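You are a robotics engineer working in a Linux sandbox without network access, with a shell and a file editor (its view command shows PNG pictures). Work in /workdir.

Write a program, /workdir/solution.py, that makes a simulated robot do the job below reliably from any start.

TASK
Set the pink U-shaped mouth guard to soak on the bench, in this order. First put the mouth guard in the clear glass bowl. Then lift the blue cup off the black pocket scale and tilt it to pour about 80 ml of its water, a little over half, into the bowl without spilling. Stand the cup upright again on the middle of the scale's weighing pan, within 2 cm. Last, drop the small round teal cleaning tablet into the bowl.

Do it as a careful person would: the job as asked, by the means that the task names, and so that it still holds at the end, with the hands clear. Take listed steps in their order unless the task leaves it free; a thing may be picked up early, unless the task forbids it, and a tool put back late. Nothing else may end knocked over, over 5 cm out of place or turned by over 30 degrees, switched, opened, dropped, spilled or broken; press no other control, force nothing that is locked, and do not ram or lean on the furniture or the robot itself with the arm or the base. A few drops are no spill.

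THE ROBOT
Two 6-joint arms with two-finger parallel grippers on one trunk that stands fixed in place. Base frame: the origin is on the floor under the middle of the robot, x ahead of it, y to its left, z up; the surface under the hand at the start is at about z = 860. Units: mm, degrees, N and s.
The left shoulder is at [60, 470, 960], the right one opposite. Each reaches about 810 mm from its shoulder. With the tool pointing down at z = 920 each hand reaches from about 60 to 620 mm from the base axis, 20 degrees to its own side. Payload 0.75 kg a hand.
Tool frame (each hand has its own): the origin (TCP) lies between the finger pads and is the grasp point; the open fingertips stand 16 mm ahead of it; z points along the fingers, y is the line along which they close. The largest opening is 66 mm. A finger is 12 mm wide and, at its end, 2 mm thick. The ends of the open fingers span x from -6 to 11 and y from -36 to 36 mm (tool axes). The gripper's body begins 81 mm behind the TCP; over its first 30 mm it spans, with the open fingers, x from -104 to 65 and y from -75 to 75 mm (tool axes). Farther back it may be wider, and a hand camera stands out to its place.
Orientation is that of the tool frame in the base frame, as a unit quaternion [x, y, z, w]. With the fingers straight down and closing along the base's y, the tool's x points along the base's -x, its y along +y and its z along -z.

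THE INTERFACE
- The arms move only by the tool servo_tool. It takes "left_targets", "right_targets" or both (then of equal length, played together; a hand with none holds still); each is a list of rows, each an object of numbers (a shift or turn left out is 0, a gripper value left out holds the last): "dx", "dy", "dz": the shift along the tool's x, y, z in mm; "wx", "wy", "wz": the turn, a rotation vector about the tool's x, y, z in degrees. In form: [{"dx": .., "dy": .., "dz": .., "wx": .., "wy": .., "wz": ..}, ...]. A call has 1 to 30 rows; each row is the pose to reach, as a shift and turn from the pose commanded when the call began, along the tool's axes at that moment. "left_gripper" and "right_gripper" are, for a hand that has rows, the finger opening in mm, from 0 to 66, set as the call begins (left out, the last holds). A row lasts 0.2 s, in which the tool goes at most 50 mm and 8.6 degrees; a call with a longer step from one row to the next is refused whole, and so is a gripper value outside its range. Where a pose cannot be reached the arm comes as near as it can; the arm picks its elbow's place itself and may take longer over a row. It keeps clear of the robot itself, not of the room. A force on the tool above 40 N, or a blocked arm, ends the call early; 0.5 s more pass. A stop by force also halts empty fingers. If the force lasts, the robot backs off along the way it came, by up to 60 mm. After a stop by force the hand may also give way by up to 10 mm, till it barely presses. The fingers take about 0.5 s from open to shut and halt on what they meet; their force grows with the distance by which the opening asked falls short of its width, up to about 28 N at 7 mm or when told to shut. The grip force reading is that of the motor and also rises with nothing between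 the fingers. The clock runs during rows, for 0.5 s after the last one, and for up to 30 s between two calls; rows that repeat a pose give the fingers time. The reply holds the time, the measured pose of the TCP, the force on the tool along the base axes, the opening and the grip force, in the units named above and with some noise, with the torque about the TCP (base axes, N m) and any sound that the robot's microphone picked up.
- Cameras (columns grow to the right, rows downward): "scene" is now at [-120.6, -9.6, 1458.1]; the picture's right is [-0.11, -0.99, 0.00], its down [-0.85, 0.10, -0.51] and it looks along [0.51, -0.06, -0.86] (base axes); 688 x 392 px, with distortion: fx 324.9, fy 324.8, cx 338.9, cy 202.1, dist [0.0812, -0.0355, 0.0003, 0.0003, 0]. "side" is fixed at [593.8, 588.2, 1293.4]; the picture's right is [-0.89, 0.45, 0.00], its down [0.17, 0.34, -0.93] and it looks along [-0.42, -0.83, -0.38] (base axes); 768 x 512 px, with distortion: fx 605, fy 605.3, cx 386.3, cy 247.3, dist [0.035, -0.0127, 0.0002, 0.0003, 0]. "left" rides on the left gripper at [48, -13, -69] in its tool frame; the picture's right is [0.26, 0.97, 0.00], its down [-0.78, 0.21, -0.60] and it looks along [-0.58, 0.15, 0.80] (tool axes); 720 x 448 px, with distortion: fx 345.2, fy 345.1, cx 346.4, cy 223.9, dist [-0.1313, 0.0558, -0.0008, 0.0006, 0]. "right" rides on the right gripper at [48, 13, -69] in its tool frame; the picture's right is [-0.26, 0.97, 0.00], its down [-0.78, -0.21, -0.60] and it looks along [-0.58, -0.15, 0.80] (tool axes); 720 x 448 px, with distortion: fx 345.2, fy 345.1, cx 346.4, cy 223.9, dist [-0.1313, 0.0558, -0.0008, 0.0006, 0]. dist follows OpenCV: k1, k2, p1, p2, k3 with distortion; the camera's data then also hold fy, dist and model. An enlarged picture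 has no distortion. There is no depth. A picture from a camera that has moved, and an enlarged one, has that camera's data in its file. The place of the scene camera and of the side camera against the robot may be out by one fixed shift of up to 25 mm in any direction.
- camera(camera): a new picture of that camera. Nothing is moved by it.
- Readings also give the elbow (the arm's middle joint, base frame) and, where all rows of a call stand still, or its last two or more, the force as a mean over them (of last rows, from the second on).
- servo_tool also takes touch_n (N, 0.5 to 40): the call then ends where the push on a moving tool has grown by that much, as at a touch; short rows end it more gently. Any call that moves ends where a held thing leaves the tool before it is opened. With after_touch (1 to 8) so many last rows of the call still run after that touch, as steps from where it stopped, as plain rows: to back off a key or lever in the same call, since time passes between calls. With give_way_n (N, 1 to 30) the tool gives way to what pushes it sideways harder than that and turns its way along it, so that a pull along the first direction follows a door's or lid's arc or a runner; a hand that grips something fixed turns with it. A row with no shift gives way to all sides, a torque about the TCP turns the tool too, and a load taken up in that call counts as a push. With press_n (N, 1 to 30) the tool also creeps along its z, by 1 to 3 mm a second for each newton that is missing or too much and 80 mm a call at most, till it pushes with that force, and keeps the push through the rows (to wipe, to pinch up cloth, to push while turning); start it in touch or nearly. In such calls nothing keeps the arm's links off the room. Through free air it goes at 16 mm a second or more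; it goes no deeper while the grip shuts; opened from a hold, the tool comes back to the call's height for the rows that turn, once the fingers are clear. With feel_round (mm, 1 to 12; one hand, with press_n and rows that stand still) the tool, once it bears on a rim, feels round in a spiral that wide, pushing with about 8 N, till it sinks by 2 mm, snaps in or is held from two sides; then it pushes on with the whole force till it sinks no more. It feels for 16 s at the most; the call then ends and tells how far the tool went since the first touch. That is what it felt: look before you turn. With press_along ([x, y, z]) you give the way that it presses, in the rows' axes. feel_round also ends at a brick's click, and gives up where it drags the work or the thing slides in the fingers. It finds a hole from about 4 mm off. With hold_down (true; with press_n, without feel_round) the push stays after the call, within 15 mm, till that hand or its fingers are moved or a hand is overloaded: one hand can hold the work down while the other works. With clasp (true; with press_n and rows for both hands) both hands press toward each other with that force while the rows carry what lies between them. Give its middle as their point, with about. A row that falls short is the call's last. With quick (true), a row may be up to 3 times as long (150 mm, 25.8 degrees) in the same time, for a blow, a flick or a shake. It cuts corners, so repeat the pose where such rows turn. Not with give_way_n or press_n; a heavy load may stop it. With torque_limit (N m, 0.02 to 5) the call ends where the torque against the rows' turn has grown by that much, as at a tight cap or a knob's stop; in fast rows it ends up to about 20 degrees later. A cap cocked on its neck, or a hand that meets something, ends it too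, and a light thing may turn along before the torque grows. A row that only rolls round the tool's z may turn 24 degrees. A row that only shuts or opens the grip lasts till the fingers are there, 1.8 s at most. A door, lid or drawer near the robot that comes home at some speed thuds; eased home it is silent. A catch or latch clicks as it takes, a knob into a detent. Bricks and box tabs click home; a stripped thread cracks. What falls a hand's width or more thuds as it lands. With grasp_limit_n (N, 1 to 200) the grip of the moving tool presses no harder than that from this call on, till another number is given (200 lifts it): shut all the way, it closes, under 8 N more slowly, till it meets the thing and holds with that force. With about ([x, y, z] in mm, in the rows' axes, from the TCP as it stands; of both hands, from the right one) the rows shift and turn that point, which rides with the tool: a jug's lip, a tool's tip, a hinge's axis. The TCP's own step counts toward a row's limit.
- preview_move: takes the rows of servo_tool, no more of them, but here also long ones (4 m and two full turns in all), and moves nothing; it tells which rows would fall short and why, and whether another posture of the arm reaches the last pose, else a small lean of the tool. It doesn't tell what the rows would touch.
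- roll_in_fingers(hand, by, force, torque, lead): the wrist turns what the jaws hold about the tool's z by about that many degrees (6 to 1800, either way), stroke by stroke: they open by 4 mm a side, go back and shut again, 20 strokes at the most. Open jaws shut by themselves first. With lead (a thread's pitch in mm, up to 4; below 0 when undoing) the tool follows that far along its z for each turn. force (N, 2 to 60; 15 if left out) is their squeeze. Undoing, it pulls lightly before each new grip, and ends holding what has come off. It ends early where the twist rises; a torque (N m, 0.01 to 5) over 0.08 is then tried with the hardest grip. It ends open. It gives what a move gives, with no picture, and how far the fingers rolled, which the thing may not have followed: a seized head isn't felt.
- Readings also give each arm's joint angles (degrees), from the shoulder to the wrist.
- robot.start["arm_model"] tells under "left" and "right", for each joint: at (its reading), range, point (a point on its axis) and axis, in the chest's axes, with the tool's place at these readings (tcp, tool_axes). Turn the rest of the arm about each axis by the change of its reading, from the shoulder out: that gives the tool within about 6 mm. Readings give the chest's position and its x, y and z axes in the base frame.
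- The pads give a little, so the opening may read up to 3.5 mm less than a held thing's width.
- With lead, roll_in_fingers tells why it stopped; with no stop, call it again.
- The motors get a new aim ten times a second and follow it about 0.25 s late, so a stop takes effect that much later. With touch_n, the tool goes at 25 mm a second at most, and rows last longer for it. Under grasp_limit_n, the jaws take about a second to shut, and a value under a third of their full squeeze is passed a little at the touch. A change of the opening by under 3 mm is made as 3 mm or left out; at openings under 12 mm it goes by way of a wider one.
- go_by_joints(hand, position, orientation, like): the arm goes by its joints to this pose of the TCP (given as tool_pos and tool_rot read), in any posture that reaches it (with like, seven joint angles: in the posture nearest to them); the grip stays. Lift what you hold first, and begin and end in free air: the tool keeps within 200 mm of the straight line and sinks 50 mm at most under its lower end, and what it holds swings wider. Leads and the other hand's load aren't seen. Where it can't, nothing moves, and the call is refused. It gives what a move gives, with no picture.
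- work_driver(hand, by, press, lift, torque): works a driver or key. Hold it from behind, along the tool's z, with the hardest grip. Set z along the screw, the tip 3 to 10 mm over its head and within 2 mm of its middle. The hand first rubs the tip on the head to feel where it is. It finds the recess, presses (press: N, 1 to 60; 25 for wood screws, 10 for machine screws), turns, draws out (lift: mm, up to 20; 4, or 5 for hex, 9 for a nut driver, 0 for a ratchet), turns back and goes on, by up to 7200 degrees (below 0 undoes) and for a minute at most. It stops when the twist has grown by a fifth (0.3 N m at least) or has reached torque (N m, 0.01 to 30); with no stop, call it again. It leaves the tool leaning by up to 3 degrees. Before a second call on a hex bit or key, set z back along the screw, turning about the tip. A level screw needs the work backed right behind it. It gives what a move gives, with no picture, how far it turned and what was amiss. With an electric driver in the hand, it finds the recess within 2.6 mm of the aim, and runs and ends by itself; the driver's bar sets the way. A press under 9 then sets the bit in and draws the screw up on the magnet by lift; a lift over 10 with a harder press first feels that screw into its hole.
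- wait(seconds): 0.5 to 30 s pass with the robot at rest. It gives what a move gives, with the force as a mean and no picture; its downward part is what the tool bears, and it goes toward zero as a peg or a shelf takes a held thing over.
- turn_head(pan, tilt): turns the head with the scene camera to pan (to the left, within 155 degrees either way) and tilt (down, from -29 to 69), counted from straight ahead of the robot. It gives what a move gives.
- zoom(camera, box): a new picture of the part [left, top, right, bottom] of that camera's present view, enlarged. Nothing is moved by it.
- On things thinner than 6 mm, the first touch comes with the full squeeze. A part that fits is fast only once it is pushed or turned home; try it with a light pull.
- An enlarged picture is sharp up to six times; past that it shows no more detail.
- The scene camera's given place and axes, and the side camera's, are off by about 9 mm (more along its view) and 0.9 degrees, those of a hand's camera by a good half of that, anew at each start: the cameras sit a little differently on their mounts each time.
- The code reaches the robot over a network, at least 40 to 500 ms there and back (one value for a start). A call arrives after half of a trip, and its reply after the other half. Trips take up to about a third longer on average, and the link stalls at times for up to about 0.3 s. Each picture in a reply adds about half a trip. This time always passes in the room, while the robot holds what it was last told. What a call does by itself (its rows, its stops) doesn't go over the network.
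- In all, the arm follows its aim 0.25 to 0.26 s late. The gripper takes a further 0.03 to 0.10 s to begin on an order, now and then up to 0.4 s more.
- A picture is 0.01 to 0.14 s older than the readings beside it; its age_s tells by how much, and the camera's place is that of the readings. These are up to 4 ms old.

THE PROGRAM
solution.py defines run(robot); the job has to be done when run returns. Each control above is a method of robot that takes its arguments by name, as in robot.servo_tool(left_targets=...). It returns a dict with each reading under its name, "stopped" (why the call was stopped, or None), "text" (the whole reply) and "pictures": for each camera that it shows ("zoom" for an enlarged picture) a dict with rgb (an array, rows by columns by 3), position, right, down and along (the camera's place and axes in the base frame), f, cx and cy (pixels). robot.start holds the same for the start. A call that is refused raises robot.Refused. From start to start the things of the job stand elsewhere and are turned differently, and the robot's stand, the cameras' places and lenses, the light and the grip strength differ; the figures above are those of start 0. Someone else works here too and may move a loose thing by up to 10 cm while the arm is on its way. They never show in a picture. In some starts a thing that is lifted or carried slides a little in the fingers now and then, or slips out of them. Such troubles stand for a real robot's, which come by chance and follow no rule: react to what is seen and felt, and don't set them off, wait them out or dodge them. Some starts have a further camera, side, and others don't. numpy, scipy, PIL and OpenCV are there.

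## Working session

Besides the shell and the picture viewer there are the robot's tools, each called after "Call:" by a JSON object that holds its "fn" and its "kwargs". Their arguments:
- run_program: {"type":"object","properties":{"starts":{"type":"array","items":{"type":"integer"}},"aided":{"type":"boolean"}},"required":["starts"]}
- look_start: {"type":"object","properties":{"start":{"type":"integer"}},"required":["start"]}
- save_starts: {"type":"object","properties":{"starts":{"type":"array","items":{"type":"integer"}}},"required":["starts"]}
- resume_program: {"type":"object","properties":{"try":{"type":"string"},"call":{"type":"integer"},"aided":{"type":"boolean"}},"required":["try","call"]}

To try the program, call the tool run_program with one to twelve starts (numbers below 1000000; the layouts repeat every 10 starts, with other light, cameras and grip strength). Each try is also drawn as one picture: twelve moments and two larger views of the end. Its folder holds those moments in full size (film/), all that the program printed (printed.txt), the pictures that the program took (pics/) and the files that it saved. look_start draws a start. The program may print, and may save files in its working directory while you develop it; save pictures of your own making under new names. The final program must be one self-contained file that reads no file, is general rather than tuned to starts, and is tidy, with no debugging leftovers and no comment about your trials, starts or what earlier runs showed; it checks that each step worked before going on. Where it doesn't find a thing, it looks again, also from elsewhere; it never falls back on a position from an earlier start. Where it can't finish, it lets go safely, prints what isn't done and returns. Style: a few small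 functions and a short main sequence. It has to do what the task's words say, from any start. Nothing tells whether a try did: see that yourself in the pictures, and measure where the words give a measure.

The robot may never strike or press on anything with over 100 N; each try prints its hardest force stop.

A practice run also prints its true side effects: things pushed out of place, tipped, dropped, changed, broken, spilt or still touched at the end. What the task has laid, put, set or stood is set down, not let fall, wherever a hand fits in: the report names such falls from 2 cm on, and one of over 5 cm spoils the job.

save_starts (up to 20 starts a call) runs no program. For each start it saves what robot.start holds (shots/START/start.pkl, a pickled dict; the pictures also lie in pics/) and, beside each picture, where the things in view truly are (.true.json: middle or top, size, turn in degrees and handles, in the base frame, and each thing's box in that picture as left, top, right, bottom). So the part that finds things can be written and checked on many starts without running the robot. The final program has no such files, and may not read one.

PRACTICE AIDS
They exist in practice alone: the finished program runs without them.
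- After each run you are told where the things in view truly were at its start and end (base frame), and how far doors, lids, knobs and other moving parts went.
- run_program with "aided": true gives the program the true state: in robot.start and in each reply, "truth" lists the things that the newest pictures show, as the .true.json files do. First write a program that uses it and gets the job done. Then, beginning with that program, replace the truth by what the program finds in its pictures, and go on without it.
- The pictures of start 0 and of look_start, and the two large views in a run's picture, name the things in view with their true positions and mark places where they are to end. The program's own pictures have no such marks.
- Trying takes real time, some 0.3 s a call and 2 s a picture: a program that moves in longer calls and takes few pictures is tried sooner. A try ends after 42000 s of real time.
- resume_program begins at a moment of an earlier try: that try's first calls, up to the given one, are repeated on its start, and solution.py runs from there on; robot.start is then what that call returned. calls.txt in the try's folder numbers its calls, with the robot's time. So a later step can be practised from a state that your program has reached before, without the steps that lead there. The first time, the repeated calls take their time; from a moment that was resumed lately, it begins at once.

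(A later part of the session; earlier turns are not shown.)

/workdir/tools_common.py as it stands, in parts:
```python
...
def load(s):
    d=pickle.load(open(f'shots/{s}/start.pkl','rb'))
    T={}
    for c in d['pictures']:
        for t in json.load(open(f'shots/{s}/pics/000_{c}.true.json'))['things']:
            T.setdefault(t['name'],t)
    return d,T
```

View /tmp/m.png

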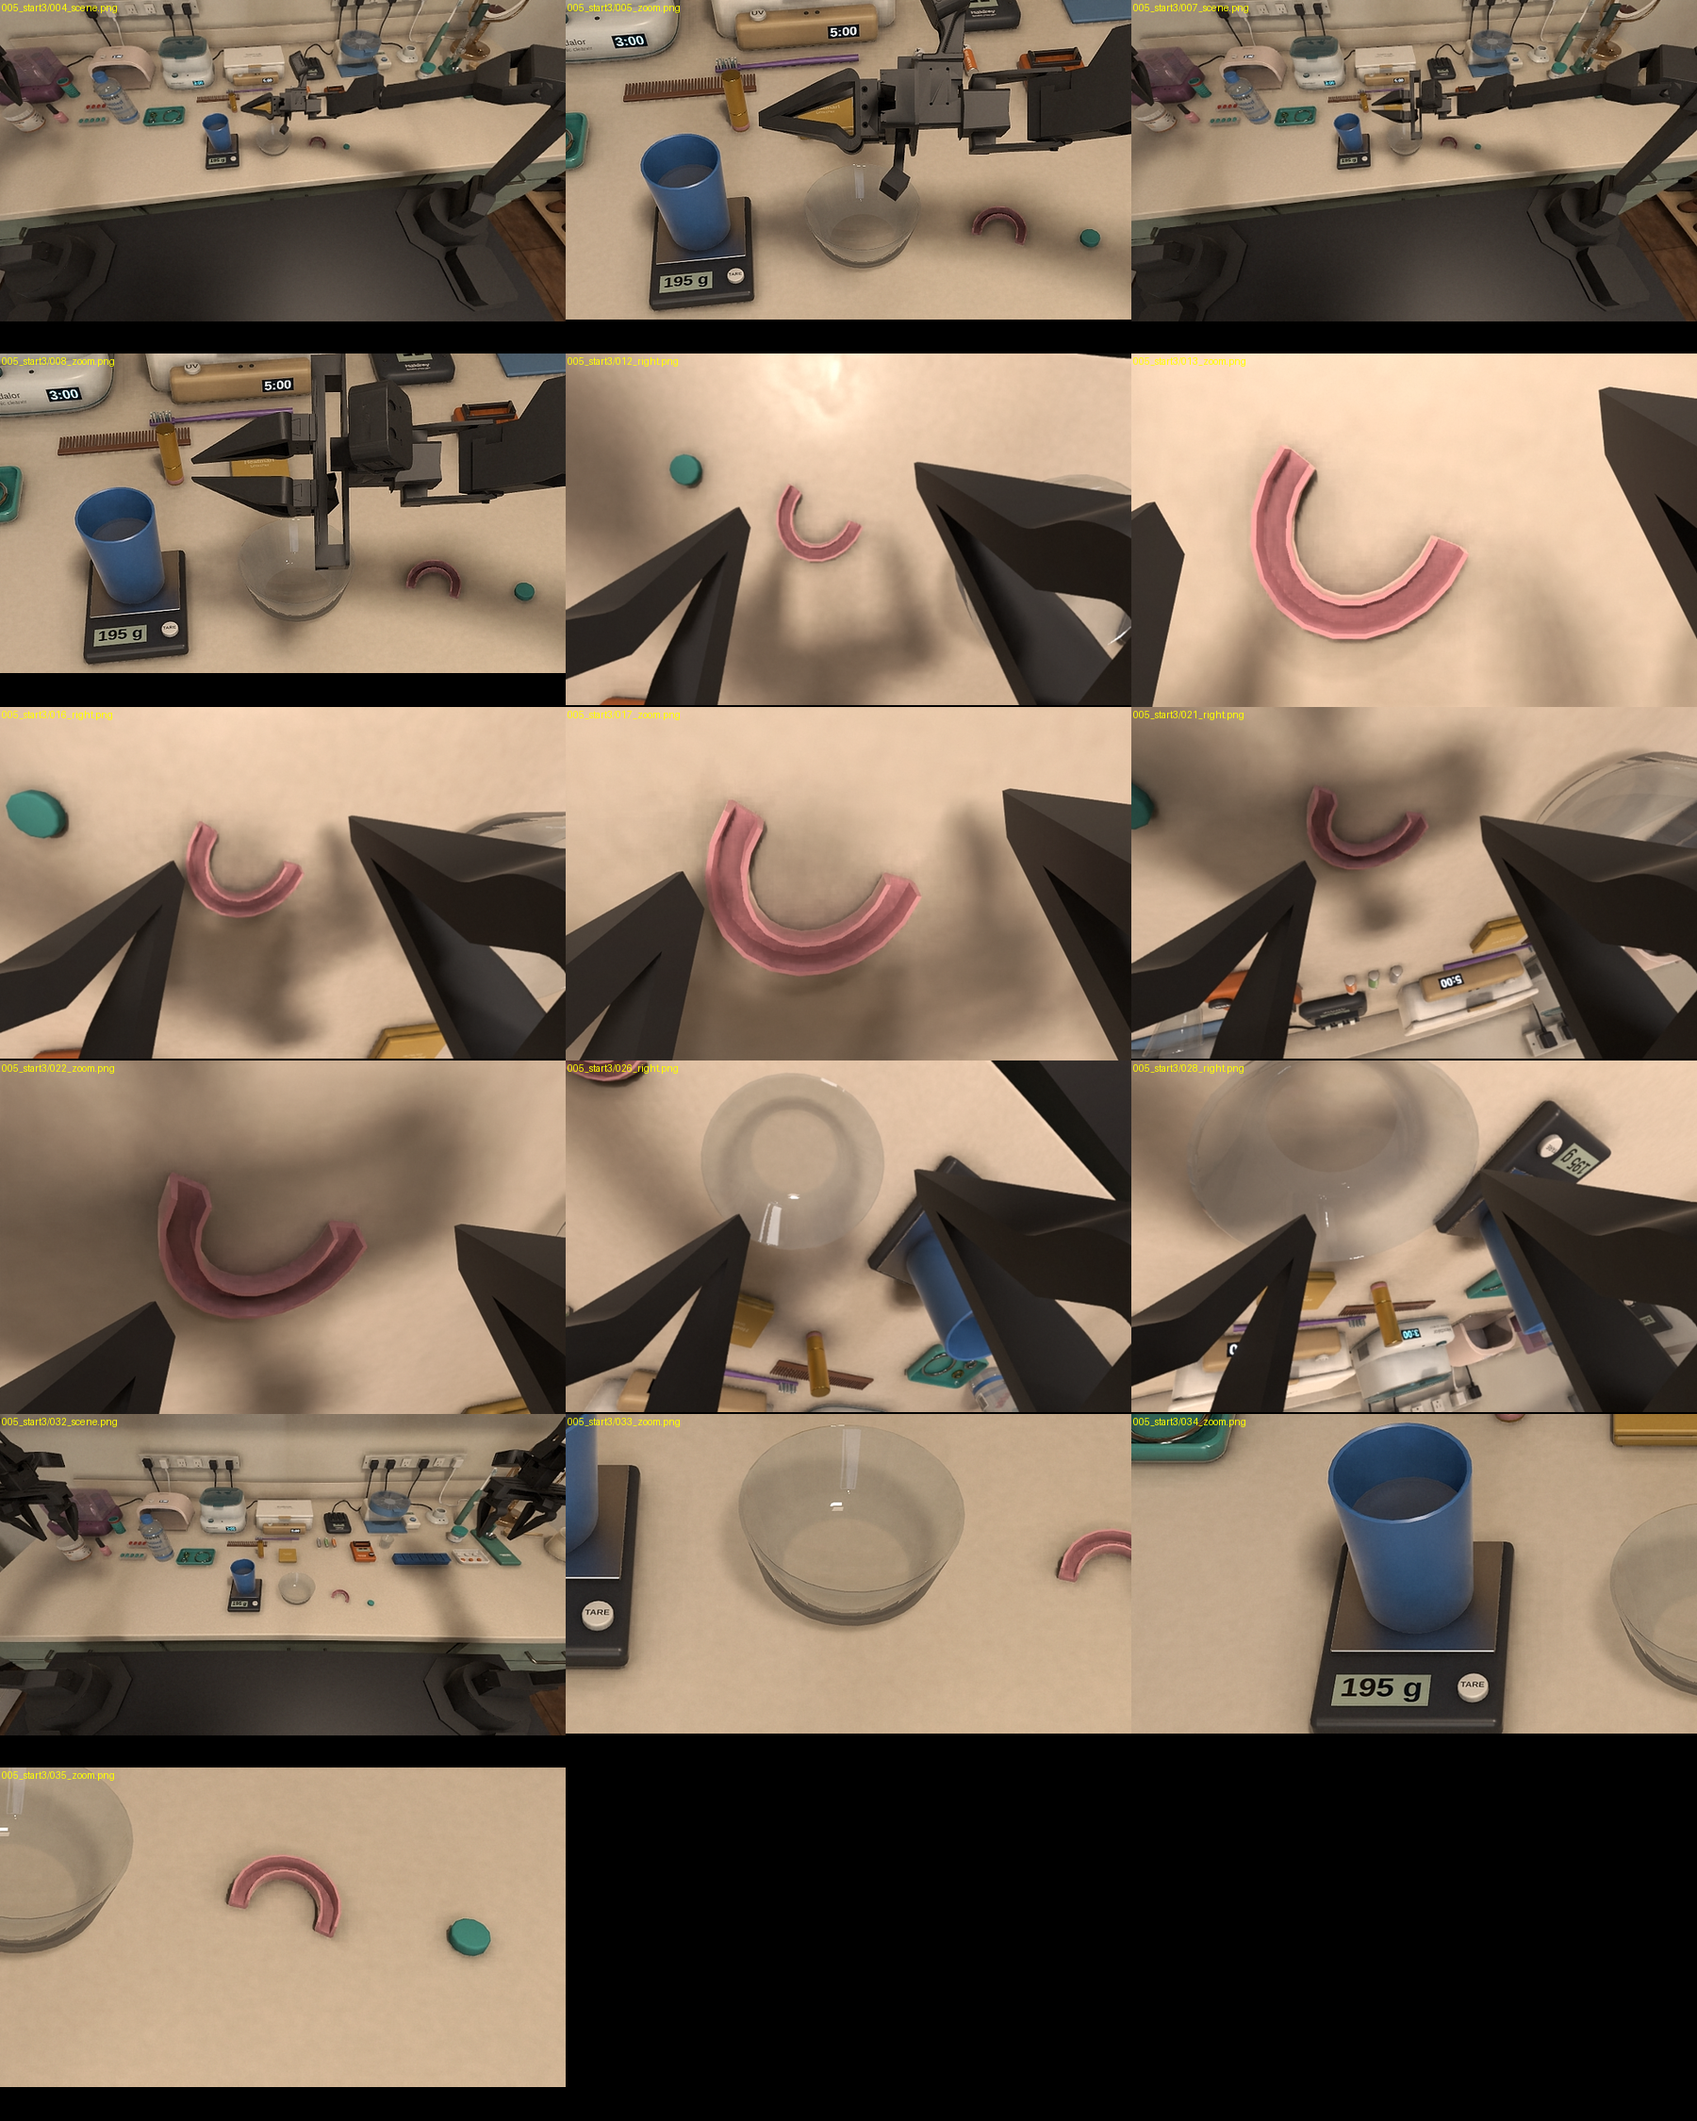

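```bash
cd /workdir; cat > dev/util.py <<'E'
import json, numpy as np, cv2, glob
from PIL import Image
np.set_printoptions(precision=2, suppress=True, linewidth=200)
def loadpic(path):
    p=json.load(open(path.replace('.png','.json')))
    for k in ('position','right','down','along','dist'):
        if k in p: p[k]=np.array(p[k],float)
    p['rgb']=np.array(Image.open(path).convert('RGB'))
    return p
E
cat > dev/guardshape.py <<'E'
from util import *
from scipy.spatial.transform import Rotation as Rot
out=[]
for f,c,yaw in [('../runs/005_start3/pics/013_zoom.png',(353,-203),67),('../runs/002_start0/pics/006_zoom.png',(326,-324),149),('../runs/005_start3/pics/035_zoom.png',(353,-203),67)]:
    p=loadpic(f); rgb=p['rgb'].astype(float)
    m=(rgb[...,0]/(rgb[...,1]+1)>1.35)
    n,lab,st,cen=cv2.connectedComponentsWithStats(m.astype(np.uint8)); k=1+np.argmax(st[1:,4])
    u,v=cen[k]; d=p['right']*(u-p['cx'])/p['f']+p['down']*(v-p['cy'])/p['f']+p['along']
    C=p['position']+d*(868-p['position'][2])/d[2]
    a=np.radians(yaw); ex=np.array([np.cos(a),np.sin(a),0]); ey=np.array([-np.sin(a),np.cos(a),0])
    g=(np.arange(560)-280)/7.
    X=C+g[None,:,None]*ex-g[:,None,None]*ey-p['position']
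    z=X@p['along']; mu=p['cx']+p['f']*(X@p['right'])/z; mv=p['cy']+p['f']*(X@p['down'])/z
    im=cv2.remap(p['rgb'],mu.astype('f4'),mv.astype('f4'),cv2.INTER_LINEAR)
    for t in range(0,560,70): cv2.line(im,(t,0),(t,559),(0,0,255),1); cv2.line(im,(0,t),(559,t),(0,0,255),1)
    out.append(im)
Image.fromarray(np.hstack(out)).save('/tmp/m.png')
E
cd dev; python3 guardshape.py
cat > cupfit0.py <<'E'
from util import *
from scipy.optimize import least_squares
from scipy.spatial.transform import Rotation as Rot
fs=sorted(glob.glob('../runs/003_start*/pics/003_zoom.png'))+['../runs/002_start0/pics/001_zoom.png','../runs/005_start3/pics/034_zoom.png']
A=np.linspace(0,2*np.pi,96,endpoint=False)
for f in fs:
    p=loadpic(f); rgb=p['rgb'].astype('f4'); lin=cv2.GaussianBlur(rgb,(0,0),0.7)
    b=lin[...,2]-lin[...,0]
    m=(b>4).astype(np.uint8); n,lab,st,cen=cv2.connectedComponentsWithStats(m); k=1+np.argmax(st[1:,4])
    c=max(cv2.findContours((lab==k).astype(np.uint8),cv2.RETR_EXTERNAL,cv2.CHAIN_APPROX_NONE)[0],key=len)[:,0].astype(float)
    C=np.array([424,125,879.]) if 'start10' in f or 'start0' in f else np.array([373,105,879.])
    R=np.column_stack([p['right'],p['down'],p['along']])
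    def res(x):
        P=np.vstack([np.column_stack([36*np.cos(A),36*np.sin(A),95+0*A]),np.column_stack([x[3]*np.cos(A),x[3]*np.sin(A),x[4]+0*A])])
        q=(P+C+x[:3]-p['position'])@R; uv=q[:,:2]/q[:,2:]*p['f']+[p['cx'],p['cy']]
        N=np.column_stack([np.cos(A),np.sin(A)]); h=cv2.convexHull(uv.astype('f4'),returnPoints=False)[:,0]; H=uv[h]; e=np.roll(H,-1,0)-H; N=np.column_stack([e[:,1],-e[:,0]]); N/=np.linalg.norm(N,axis=1)[:,None]
        return (c@N.T-(N*H).sum(1)).max(1)
    x=np.array([0,0,0,30,0.])
    for s in (20,5,1): x=least_squares(res,x,loss='cauchy',f_scale=s).x
    print(f[8:],x,np.median(abs(res(x))),'slope',(36-x[3])/(95-x[4]))
E
python3 cupfit0.py
```

```text
003_start10/pics/003_zoom.png [ -6.71  -5.35  10.73  27.15 -14.26] 0.8981231854854741 slope 0.0810018656268676
003_start13/pics/003_zoom.png [ -4.95  -9.19   6.13  25.65 -21.81] 1.2953508911054996 slope 0.08861202935992059
003_start23/pics/003_zoom.png [-13.19 -26.15   8.38  26.43 -26.93] 1.3227361280233225 slope 0.07849630441014281
003_start3/pics/003_zoom.png [-16.06 -12.04   4.18  24.41 -30.84] 2.839712547447334 slope 0.09212176982888139
003_start33/pics/003_zoom.png [ 10.87  16.12   8.38  27.61 -12.53] 1.0202201301150922 slope 0.07801254134611464
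003_start43/pics/003_zoom.png [ -7.75  -8.     7.96  24.08 -32.71] 2.322779383936563 slope 0.09332414020514618
002_start0/pics/001_zoom.png [ -6.75 -24.06  -6.35  28.69 -23.79] 1.522137208518302 slope 0.061556275372967914
005_start3/pics/034_zoom.png [ 25.8    3.61   4.83  25.19 -25.53] 1.1131403872627175 slope 0.0897161501498141
```

View /tmp/m.png

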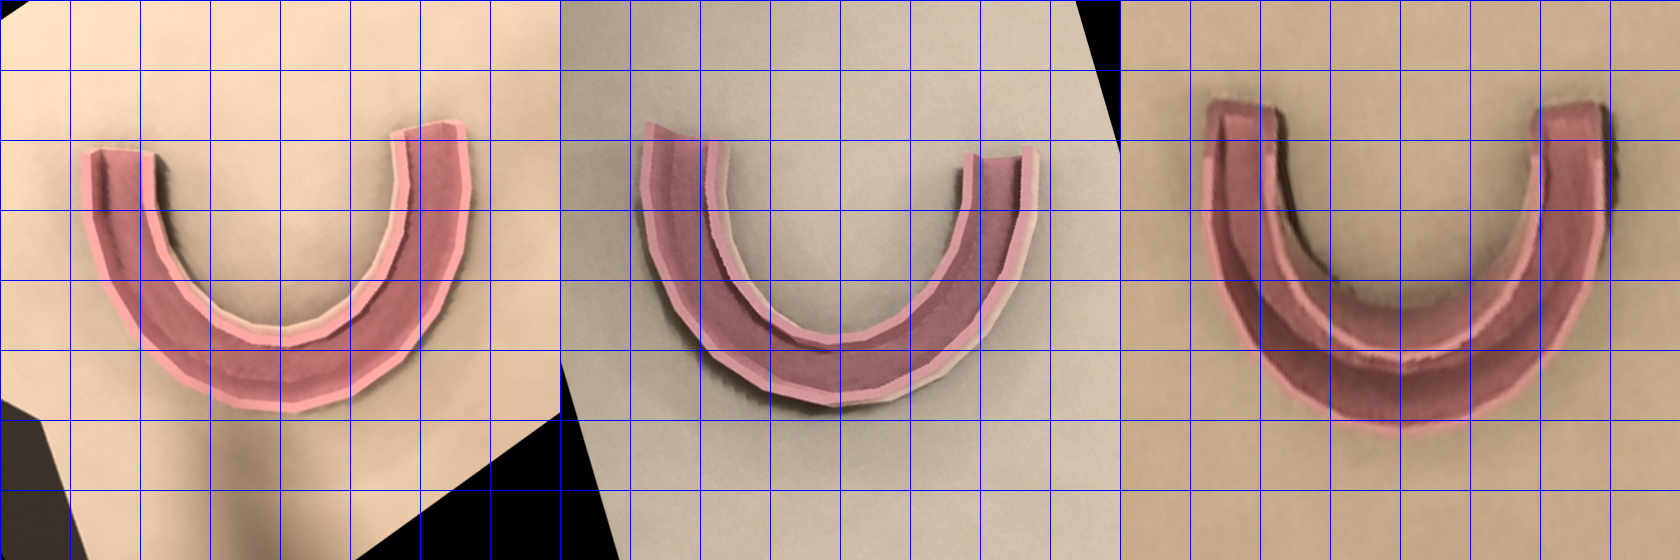

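```bash
cd /workdir/dev; python3 - <<'E'
import re
s=open('cupfit0.py').read()
s=s.replace("    C=np.array([424","    top=c[:,1].min(); w=np.ptp(c[:,0]); c=c[c[:,1]<top+(1.1 if 'start3/pics/034' not in f else 1.05)*w]\n    C=np.array([424").replace("x[4]+0*A","0*A").replace("/(95-x[4])","/95").replace("[0,0,0,30,0.]","[0,0,0,30.]")
exec(s)
E
cat > tips0.py <<'E'
from util import *
rows=[]
for side,boxes in (('left',[(226,140),(463,200)]),('right',[(235,190),(465,130)])):
    for (u,v) in boxes:
        row=[]
        for s in range(0,10):
            im=np.array(Image.open(f'../shots/{s}/pics/000_{side}.png').convert('RGB'))
            row.append(cv2.resize(im[v-55:v+55,u-55:u+55],None,fx=1.6,fy=1.6))
        rows.append(np.hstack(row))
Image.fromarray(np.vstack(rows)).save('/tmp/m.png')
E
python3 tips0.py
```

```text
003_start10/pics/003_zoom.png [-5.42 -2.22 12.   27.7 ] 0.45190268231164055 slope 0.08733040528773675
003_start13/pics/003_zoom.png [-1.4  -6.14  8.2  25.67] 0.797264403542215 slope 0.10868521397675107
003_start23/pics/003_zoom.png [ -6.36 -21.15  13.02  24.37] 0.7240806144126708 slope 0.12240026019192486
003_start3/pics/003_zoom.png [-4.24 -1.83 12.76 19.01] 1.1508704057984858 slope 0.17887556172567975
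003_start33/pics/003_zoom.png [10.84 15.6   8.59 28.23] 0.5290037446868858 slope 0.081793026630778
003_start43/pics/003_zoom.png [-6.25 -5.81  9.68 21.21] 0.7406425678668711 slope 0.15565403994772362
002_start0/pics/001_zoom.png [ -4.38 -17.67  -2.4   27.52] 0.7855068256218658 slope 0.08921341025068466
005_start3/pics/034_zoom.png [20.66  2.47  9.52 25.79] 0.50686786394715 slope 0.10742591322098975
```

View /tmp/m.png

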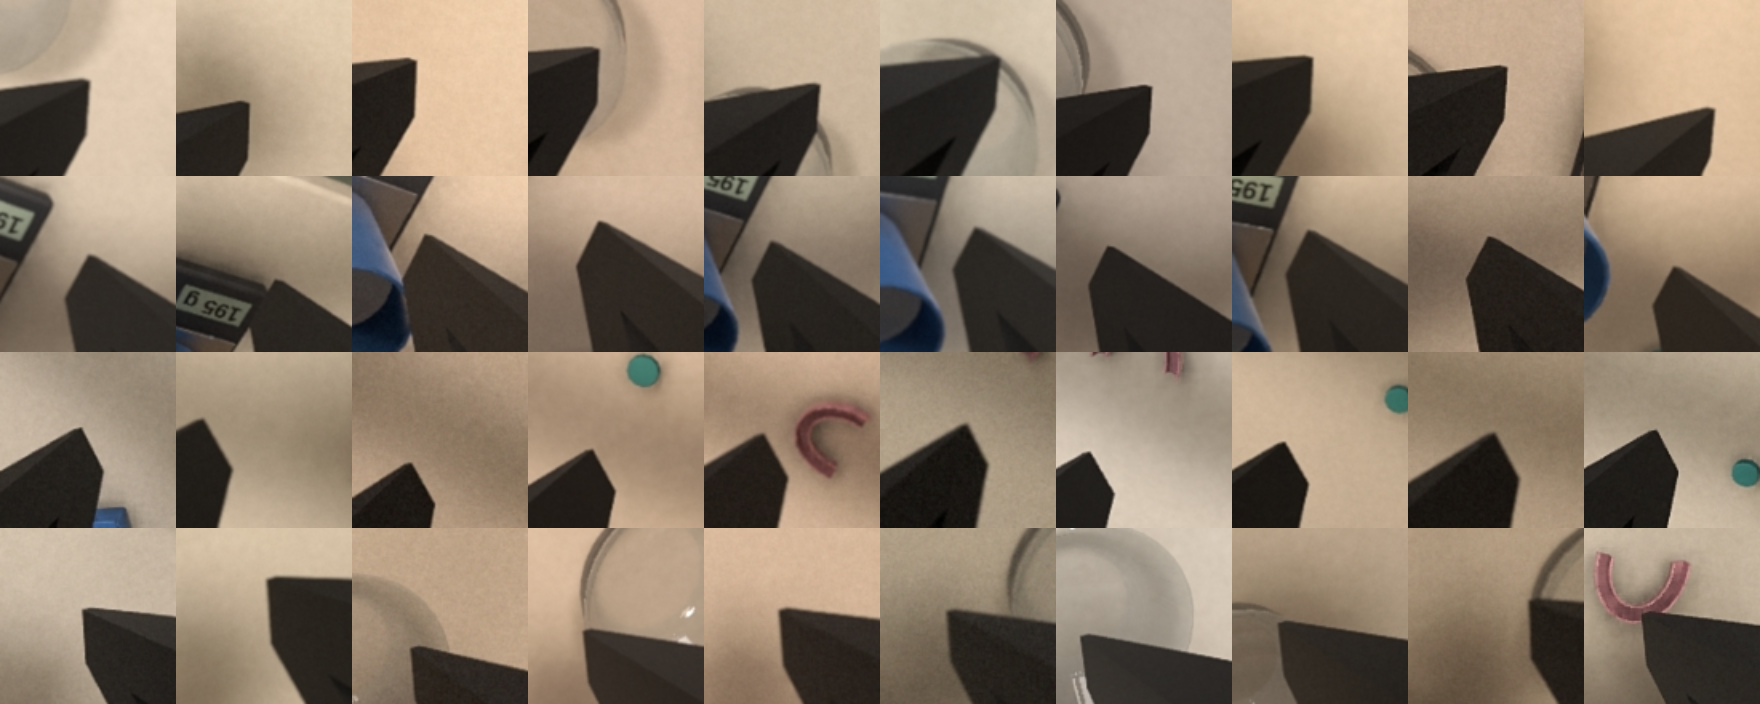

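```bash
cd /workdir/dev; cat > vis.py <<'E'
import cv2
import numpy as np
from scipy.optimize import least_squares
from scipy.spatial.transform import Rotation


def turn(vector):
    return Rotation.from_rotvec(vector, degrees=True).as_matrix()


def unit(v):
    return v / np.linalg.norm(v, axis=-1, keepdims=True)


class View:
    """A picture with its camera: maps between pixels and the base frame."""

    def __init__(self, pic):
        self.rgb = pic["rgb"].astype(np.float32)
        self.size = np.array(self.rgb.shape[1::-1])
        self.place = np.array(pic["position"], float)
        self.axes = Rotation.from_matrix(np.column_stack([pic["right"], pic["down"], pic["along"]])).as_matrix()
        self.f, self.middle = np.array([pic["f"], pic.get("fy", pic["f"])]), np.array([pic["cx"], pic["cy"]])
        self.dist = np.array(pic.get("dist", np.zeros(5)), float)

    def pixels(self, points):
        local = (points - self.place) @ self.axes
        xy = local[..., :2] / np.maximum(local[..., 2:], 1.0)
        r2 = np.minimum((xy ** 2).sum(-1, keepdims=True), 2.0)
        k1, k2, p1, p2, _ = self.dist
        skew = 2 * xy * (xy @ [p2, p1])[..., None] + r2 * [p2, p1]
        return (xy * (1 + k1 * r2 + k2 * r2 ** 2) + skew) * self.f + self.middle

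    def rays(self, pixels):
        xy = (np.reshape(pixels, (-1, 1, 2)) - self.middle) / self.f
        xy = cv2.undistortPoints(xy, np.eye(3), self.dist)[:, 0]
        return unit(np.column_stack([xy, np.ones(len(xy))])) @ self.axes.T


def sample(image, pixels):
    pixels = pixels.astype(np.float32)
    return cv2.remap(image, pixels[..., 0], pixels[..., 1], cv2.INTER_LINEAR, borderMode=cv2.BORDER_REPLICATE)
E
cat > fingerfit.py <<'E'
import sys; sys.path.insert(0,'/workdir')
from util import *; from vis import *
import pickle
from scipy.sparse import lil_matrix
# params: A(x,yy,z) tip +x outer; B(x,yy=0,z) tip -x inner; back points
def segs(m,w):
    out=[]
    for s in (1,-1):
        f=lambda x,y,z: np.array([x,s*(w/2+y),z])
        P0=f(m[0],m[1],-15); P1=f(m[2],m[3],m[4]); P1b=f(m[5],0,m[4]); P2=f(m[6],0,m[4]); P3=f(m[7],m[8],-30)
        out+=[(P0,P1),(P1b,P2),(P2,P3)] if s==1 else [(P1,P0),(P2,P1b),(P3,P2)]
    return np.array(out)
m0=np.array([17,13,7.5,2,16,7.5,-2.5,-17,0.])
data=[]
def add(pic,pos,quat,w,grp):
    v=View(pic); R=Rotation.from_quat(quat).as_matrix(); v.place=R.T@(v.place-pos); v.axes=R.T@v.axes
    data.append(dict(v=v,w=w,g=grp,place=v.place.copy(),axes=v.axes.copy(),f=-cv2.GaussianBlur(v.rgb.mean(2),(0,0),0.8)))
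g=0
for s in range(20):
    d=pickle.load(open(f'../shots/{s}/start.pkl','rb'))
    for side in ('left','right'):
        add(d['pictures'][side],np.array(d[side+'_tool_pos']),d[side+'_tool_rot'],65.9,g); g+=1
for n,w in (('008',40.),('011',20.)):
    add(loadpic(f'../runs/004_start0/pics/{n}_left.png'),0,[0,0,0,1],w,0); data[-1]['place']=data[0]['place']; data[-1]['axes']=data[0]['axes']
cams=np.zeros((g,6)); T=np.linspace(0.12,0.88,12)[:,None]
def setcam(D,c): D['v'].place=D['place']+c[3:]; D['v'].axes=turn(c[:3])@D['axes']
def pts(m,D): 
    S=segs(m,D['w']); return S[:,None,0]*(1-T)+S[:,None,1]*T, S
m=m0.copy()
for it,reach in enumerate((40,25,12,6,4,3)):
    for D in data:
        setcam(D,cams[D['g']]); P,S=pts(m,D); uv=D['v'].pixels(P); t=unit(D['v'].pixels(P+0.01*(S[:,1]-S[:,0])[:,None])-uv)
        n=np.stack([t[...,1],-t[...,0]],-1).reshape(-1,2); uv=uv.reshape(-1,2)
        o=np.arange(-reach,reach+.1,.5); pr=sample(D['f'],uv[:,None]+o[:,None]*n[:,None])
        if it==0 and D is data[0]: print('polarity',pr[:,0].mean(),pr[:,-1].mean())
        sg=np.sign(pr[:,0].mean()-pr[:,-1].mean())
        gr=-sg*np.gradient(pr,axis=1); k=np.clip(gr.argmax(1),1,len(o)-2); i=np.arange(len(k))
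        a,b,c=gr[i,k-1],gr[i,k],gr[i,k+1]; off=o[k]+0.5*np.clip(0.5*(a-c)/(a-2*b+c-1e-9),-1,1)
        D['e']=uv+off[:,None]*n; D['n']=n; D['ok']=(b>5)&(uv[:,1]<440)
    def res(x):
        m=x[:9]; C=x[9:].reshape(-1,6); out=[]
        for D in data:
            setcam(D,C[D['g']]); out.append(((D['v'].pixels(pts(m,D)[0]).reshape(-1,2)-D['e'])*D['n']).sum(1)*D['ok'])
        return np.concatenate(out+[(C/[.3,.3,.3,3,3,3]).ravel()*.5,(m-m0)/3*.5])
    N=72; sp=lil_matrix((N*len(data)+6*g+9,9+6*g)); sp[:,:9]=1
    for i,D in enumerate(data): sp[N*i:N*i+N,9+6*D['g']:15+6*D['g']]=1
    for j in range(6*g): sp[N*len(data)+j,9+j]=1
    f=least_squares(res,np.r_[m,cams.ravel()],jac_sparsity=sp,loss='soft_l1',f_scale=max(.5,reach/8),max_nfev=30)
    m=f.x[:9]; cams=f.x[9:].reshape(-1,6); r=f.fun[:N*len(data)]
    print(reach,m,np.median(abs(r[r!=0])),np.mean(r!=0))
print(cams.std(0),cams[0::2].mean(0),cams[1::2].mean(0)); print(np.round(np.median(r.reshape(-1,6,12),axis=0),2)); print(cams[:8])
E
time python3 fingerfit.py
```

```text
polarity -156.8692 -46.603825
40 [ 11.97  15.19   7.64   2.93  10.58  43.66  -2.48 -17.92   4.37] 0.5366623883153894 0.9460978835978836
25 [ 12.72  14.55   6.99   1.94  13.36  77.63  -3.03 -17.97   4.06] 0.21285015370052177 0.7242063492063492
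12 [ 13.46  16.04   7.06   2.39  16.6  105.07  -2.75 -19.02   4.39] 0.11840969412632607 0.6884920634920635
6 [ 14.09  15.76   7.51   1.8   17.44  94.54  -2.13 -18.96   4.58] 0.09657875225793305 0.658068783068783
4 [ 14.22  15.75   7.89   2.41  16.1   47.94  -2.24 -18.74   4.55] 0.08408870303099922 0.6547619047619048
3 [ 14.08  15.91   7.6    2.18  16.86  18.04  -2.22 -18.87   4.57] 0.08742436546899404 0.707010582010582
[0.27 0.29 0.37 4.67 3.13 6.68] [-0.07  0.02 -0.11  1.14  0.39 -0.02] [ 0.   -0.04  0.17 -0.91  0.8  -0.33]
[[ 0.01  0.02 -0.03 -0.01 -0.01  0.    0.01  0.01 -0.   -0.01 -0.02 -0.01]
 [ 0.    0.    0.    0.    0.    0.    0.    0.    0.    0.    0.    0.  ]
 [ 0.04  0.02  0.02  0.01  0.    0.01  0.01  0.   -0.02  0.   -0.01 -0.02]
 [-0.03 -0.01 -0.04 -0.02 -0.01  0.02  0.02 -0.02 -0.03 -0.02 -0.    0.02]
 [ 0.05  0.    0.    0.    0.    0.    0.    0.    0.    0.    0.    0.  ]
 [ 0.   -0.   -0.   -0.01  0.02 -0.    0.03  0.01  0.   -0.05  0.04 -0.02]]
[[ -0.2    0.45  -0.64  -0.13  -0.37   4.44]
 [  0.08   0.23  -0.06  -2.31  -0.56  -0.71]
 [  0.21  -0.12  -0.16   1.2    0.95  12.24]
 [ -0.19  -0.22   0.23 -11.07   1.32  11.85]
 [ -0.08  -0.09  -0.08  -1.7    4.89   4.29]
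 [ -0.39  -0.58  -0.29   3.14   4.07   3.68]
 [ -0.83  -0.12  -0.22  -2.86   3.01   1.22]
 [ -0.35   0.18   0.4    0.51   4.21  -0.23]]
real	0m8.084s
user	0m7.927s
sys	0m0.317s
```

```bash
cd /workdir/dev; python3 - <<'E'
s=open('fingerfit.py').read()
s=s.replace("P1b=f(m[5],0,m[4])","P1b=f(m[2],0,m[4])").replace("m0=np.array([17,13,7.5,2,16,7.5,-2.5,-17,0.])","m0=np.array([14,15.7,7.5,2,16,7.5,-2.5,-18.7,4.5])")
s=s.replace("(40,25,12,6,4,3)","(40,25,15,8,4,3,3)").replace("D['ok']=(b>5)&(uv[:,1]<440)","D['ok']=(b>5)&(uv[:,1]<440)&((it>1)|(np.arange(72)//12%3!=1))").replace("(m-m0)/3*.5","(m-m0)/3*(.5 if it>2 else 50)")
open('fingerfit.py','w').write(s)
E
python3 fingerfit.py
```

```text
polarity -155.52159 -45.66276
40 [ 13.92  15.66   7.61   2.03  16.03   7.5   -2.5  -18.72   4.46] 0.17037100916073267 0.6507936507936508
25 [ 13.9   15.67   7.6    2.03  16.03   7.5   -2.5  -18.7    4.47] 0.11593210110441333 0.6620370370370371
15 [ 13.81  15.66   7.5    2.    16.04   7.5   -2.38 -18.68   4.52] 0.10550673682815977 0.9811507936507936
8 [ 14.16  15.52   7.77   2.04  16.38   7.5   -2.08 -18.45   4.48] 0.08838984548237487 0.9798280423280423
4 [ 14.18  15.55   7.78   2.05  16.43   7.5   -2.06 -18.5    4.51] 0.08237301776415332 0.978505291005291
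3 [ 14.2   15.53   7.77   2.1   16.45   7.5   -2.05 -18.5    4.5 ] 0.08032466062993693 0.9768518518518519
3 [ 14.22  15.51   7.78   2.09  16.47   7.5   -2.05 -18.49   4.5 ] 0.07841719068834521 0.9775132275132276
[0.28 0.28 0.38 4.34 3.3  6.09] [-0.07  0.02 -0.12  0.48  0.12  1.38] [-0.02 -0.05  0.17 -0.72  0.77 -0.81]
[[ 0.03  0.01 -0.   -0.02 -0.06  0.01  0.   -0.03  0.01  0.03 -0.    0.02]
 [-0.05 -0.04 -0.04 -0.04 -0.02 -0.02 -0.02  0.    0.01  0.05  0.07  0.03]
 [ 0.03  0.02  0.    0.   -0.01  0.   -0.05 -0.01 -0.02 -0.03 -0.04 -0.02]
 [-0.03 -0.04 -0.01 -0.03 -0.01  0.01 -0.02  0.01  0.   -0.01 -0.02  0.02]
 [ 0.04  0.04  0.01  0.01  0.01  0.03 -0.01  0.01 -0.01 -0.03 -0.07 -0.08]
 [-0.01 -0.01 -0.01 -0.    0.03  0.01  0.04 -0.03 -0.01 -0.02 -0.   -0.01]]
[[ -0.15   0.51  -0.62  -0.01  -0.29   3.87]
 [  0.03   0.21  -0.1   -2.1   -0.67  -1.13]
 [  0.28  -0.12  -0.12   1.38   1.08  11.74]
 [ -0.19  -0.19   0.25 -10.93   1.33  11.42]
 [ -0.05  -0.17  -0.08  -1.49   4.91   4.05]
 [ -0.4   -0.48  -0.26   3.19   4.09   3.11]
 [ -0.83  -0.13  -0.23  -2.69   2.98   0.85]
 [ -0.48   0.16   0.38   0.72   4.05  -0.76]]
```

```bash
cd /workdir/dev; cat >> vis.py <<'E'


def ring(radius, z, n=48):
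    a = np.linspace(0, 2 * np.pi, n, endpoint=False)
    return np.column_stack([radius * np.cos(a), radius * np.sin(a), np.full(n, z)])


def outline(view, points, R, t):
    """The edges (pairs of body points) that bound a convex body in the picture."""
    local = (points @ R.T + t - view.place) @ view.axes
    hull = cv2.convexHull(np.float32(local[:, :2] / np.maximum(local[:, 2:], 1.0)), returnPoints=False)[:, 0]
    return np.stack([points[hull], points[np.roll(hull, -1)]], 1)


def spread(view, edges, R, t, n):
    """n body points along the edges, with their pixels and outward normals."""
    along = edges[:, 1] - edges[:, 0]
    lengths = np.linalg.norm(along, axis=1)
    ends = np.cumsum(lengths)
    s = (np.arange(n) + 0.5) * ends[-1] / n
    i = np.searchsorted(ends, s)
    points = edges[i, 1] - unit(along[i]) * (ends[i] - s)[:, None]
    pixels = view.pixels(points @ R.T + t)
    tangent = unit(view.pixels((points + 0.1 * unit(along[i])) @ R.T + t) - pixels + 1e-9)
    return points, pixels, tangent[:, ::-1] * [1, -1]


def fit(view, image, edges_of, R, t, reaches, slack, least, usable=None):
    """Move a body till its edges lie where the image falls off; gives its pose and the share that fits."""
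    image = cv2.GaussianBlur(image, (0, 0), 1.0)
    slack = np.asarray(slack, float)
    scale = view.f[0] / np.linalg.norm(t - view.place)
    x = np.zeros(6)
    for reach in reaches:
        now = turn(x[:3]) @ R, t + x[3:]
        points, pixels, normals = spread(view, edges_of(*now), *now, 240)
        steps = np.arange(-1, 1.001, 0.5 / np.ceil(max(reach * scale, 3))) * np.ceil(max(reach * scale, 3))
        fall = -np.gradient(sample(image, pixels[:, None] + steps[:, None] * normals[:, None]), steps, axis=1)
        k = np.clip((fall * (1 - 0.4 * (steps / steps[-1]) ** 2)).argmax(1), 1, len(steps) - 2)
        a, b, c = (fall[np.arange(len(k)), k + j] for j in (-1, 0, 1))
        found = pixels + normals * (steps[k] + 0.5 * np.clip(0.5 * (a - c) / (a - 2 * b + c - 1e-9), -1, 1))[:, None]
        good = (b > least) & np.all((found > 3) & (found < view.size - 4), axis=1)
        if usable is not None:
            good &= sample(usable, (found + 4 * normals)[None])[0] > 0.5

        def misses(x):
            moved = view.pixels(points @ (turn(x[:3]) @ R).T + t + x[3:])
            return ((moved - found) * normals).sum(1) * good

        soft = max(0.5, 0.2 * reach * scale)
        x = least_squares(lambda x: np.r_[np.arcsinh(misses(x) / soft) * 0.5, x / slack], x, x_scale=slack,
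                          loss=lambda z: robust(z, len(points))).x
    fit.debug = found, good, misses(x)
    return turn(x[:3]) @ R, t + x[3:], np.mean(good & (abs(misses(x)) < 1.5))
E
python3 - <<'E'
s=open('/workdir/dev/vis.py').read()
s=s.replace("""        x = least_squares(lambda x: np.r_[np.arcsinh(misses(x) / soft) * 0.5, x / slack], x, x_scale=slack,
                          loss=lambda z: robust(z, len(points))).x
""","""        for _ in range(5):
            miss = misses(x)
            slopes = np.column_stack([(misses(x + d) - miss) / 0.01 for d in 0.01 * np.eye(6)])
            weights = 0.25 / (soft ** 2 + miss ** 2) / (1 + (miss / (3 * soft)) ** 2)
            x = x - np.linalg.solve(slopes.T * weights @ slopes + np.diag(slack ** -2),
                                    slopes.T @ (weights * miss) + x / slack ** 2)
""").replace("from scipy.optimize import least_squares\n","")
s+='''

def finger_edges(width):
    corners = np.array([[14.2, 15.5, -15.3], [7.7, 2.1, 16.1], [7.7, 0, 16.1], [-2.1, 0, 16.1], [-18.5, 4.5, -30.3]])
    one = (corners + [0, width / 2, 0])[[[1, 0], [3, 2], [4, 3]]]
    return np.concatenate([one, one[:, ::-1] * [1, -1, 1]])
'''
open('/workdir/dev/vis.py','w').write(s)
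E
cat >> util.py <<'E'
def overlay(view,dbg,edges=None,R=None,t=None):
    im=np.clip(view.rgb,0,255).astype(np.uint8).copy()
    found,good,miss=dbg
    for p,g,m in zip(found,good,miss):
        if np.all(abs(p)<3000): cv2.circle(im,tuple(int(round(a)) for a in p),1,(0,255,0) if g and abs(m)<1.5 else (255,0,0) if g else (255,255,0),-1)
    return im
E
cat > t1.py <<'E'
from util import *; from vis import *
import pickle,time
for s in range(20):
    d=pickle.load(open(f'../shots/{s}/start.pkl','rb'))
    for side in ('left','right'):
        v=View(d['pictures'][side]); R=Rotation.from_quat(d[side+'_tool_rot']).as_matrix(); t=np.array(d[side+'_tool_pos'])
        t0=time.time(); R1,t1,q=fit(v,-v.rgb.mean(2),lambda *_:finger_edges(65.9),R,t,(12,8,4,2,1,.5),[.35]*3+[6]*3,5)
        if s<4 or q<.95: print(s,side,R.T@(t-t1),Rotation.from_matrix(R1.T@R).as_rotvec(degrees=True),round(q,2),round(time.time()-t0,2))
# cup dimensions
fs=sorted(glob.glob('../runs/003_start*/pics/003_zoom.png'))+['../runs/002_start0/pics/001_zoom.png','../runs/005_start3/pics/034_zoom.png']+sorted(glob.glob('../runs/003_start*/pics/002_zoom.png'))
ims=[]
for f in fs:
    v=View(loadpic(f)); C=np.array([424,125,879.]) if 'start10' in f or 'start0' in f else np.array([373,105,879.])
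    out=[]
    for rb in (27,28,29,30,31):
        P=np.vstack([ring(36,95),ring(rb,0)])
        R,t,q=fit(v,v.rgb[...,2]-v.rgb[...,0],lambda R,t:outline(v,P,R,t),np.eye(3),C,(30,20,10,4,2,1),[1,1,.1,30,30,30],1.5)
        m=fit.debug[2][fit.debug[1]]; out.append((round(q,2),round(float(np.mean(np.minimum(abs(m),1.5))),2)))
        if rb==29: ims.append(cv2.resize(overlay(v,fit.debug),(600,400)))
    print(f[8:],[tuple(map(float,o)) for o in out])
Image.fromarray(np.vstack([np.hstack(ims[0:3]),np.hstack(ims[6:9])])).save('/tmp/m.png')
E
python3 t1.py
```

```text
0 left [0.62 0.41 3.92] [-0.17  0.26 -0.62] 1.0 0.02
0 right [-1.91 -0.61 -1.34] [ 0.03  0.15 -0.09] 1.0 0.02
1 left [ 1.21  0.88 11.37] [ 0.26 -0.26 -0.14] 0.93 0.02
1 right [-11.11   1.34  10.94] [-0.25 -0.28  0.21] 1.0 0.02
2 left [-1.7   5.04  3.5 ] [-0.03 -0.26 -0.08] 0.97 0.02
2 right [2.49 4.81 2.48] [-0.37 -0.62 -0.22] 1.0 0.02
3 left [-2.84  4.19  0.23] [-0.77 -0.24 -0.2 ] 1.0 0.02
3 right [ 0.99  4.34 -0.85] [-0.44  0.14  0.4 ] 1.0 0.02
12 left [-2.35  0.84 11.03] [-0.06 -0.4  -0.41] 0.9 0.02
003_start10/pics/003_zoom.png [(0.65, 0.78), (0.66, 0.66), (0.8, 0.52), (0.79, 0.27), (0.73, 0.51)]
003_start13/pics/003_zoom.png [(0.55, 0.83), (0.64, 0.76), (0.7, 0.61), (0.8, 0.36), (0.69, 0.61)]
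003_start23/pics/003_zoom.png [(0.62, 0.68), (0.67, 0.66), (0.74, 0.55), (0.8, 0.35), (0.7, 0.64)]
003_start3/pics/003_zoom.png [(0.58, 0.73), (0.59, 0.73), (0.74, 0.62), (0.79, 0.33), (0.65, 0.68)]
003_start33/pics/003_zoom.png [(0.66, 0.8), (0.72, 0.66), (0.81, 0.45), (0.83, 0.31), (0.87, 0.48)]
003_start43/pics/003_zoom.png [(0.59, 0.66), (0.61, 0.68), (0.75, 0.58), (0.79, 0.36), (0.68, 0.64)]
002_start0/pics/001_zoom.png [(0.65, 0.77), (0.68, 0.64), (0.75, 0.56), (0.82, 0.32), (0.82, 0.59)]
005_start3/pics/034_zoom.png [(0.69, 0.76), (0.71, 0.68), (0.73, 0.53), (0.81, 0.4), (0.82, 0.52)]
003_start10/pics/002_zoom.png [(0.53, 0.75), (0.46, 0.78), (0.5, 0.67), (0.85, 0.47), (0.95, 0.44)]
003_start13/pics/002_zoom.png [(0.78, 0.67), (0.77, 0.61), (0.87, 0.52), (0.93, 0.4), (0.93, 0.45)]
003_start23/pics/002_zoom.png [(0.77, 0.72), (0.88, 0.6), (0.83, 0.61), (0.97, 0.45), (0.97, 0.36)]
003_start3/pics/002_zoom.png [(0.78, 0.68), (0.83, 0.6), (0.89, 0.5), (0.99, 0.36), (0.97, 0.37)]
003_start33/pics/002_zoom.png [(0.8, 0.7), (0.83, 0.67), (0.79, 0.62), (0.96, 0.49), (0.95, 0.41)]
003_start43/pics/002_zoom.png [(0.77, 0.73), (0.85, 0.66), (0.84, 0.63), (0.95, 0.42), (0.98, 0.38)]
```

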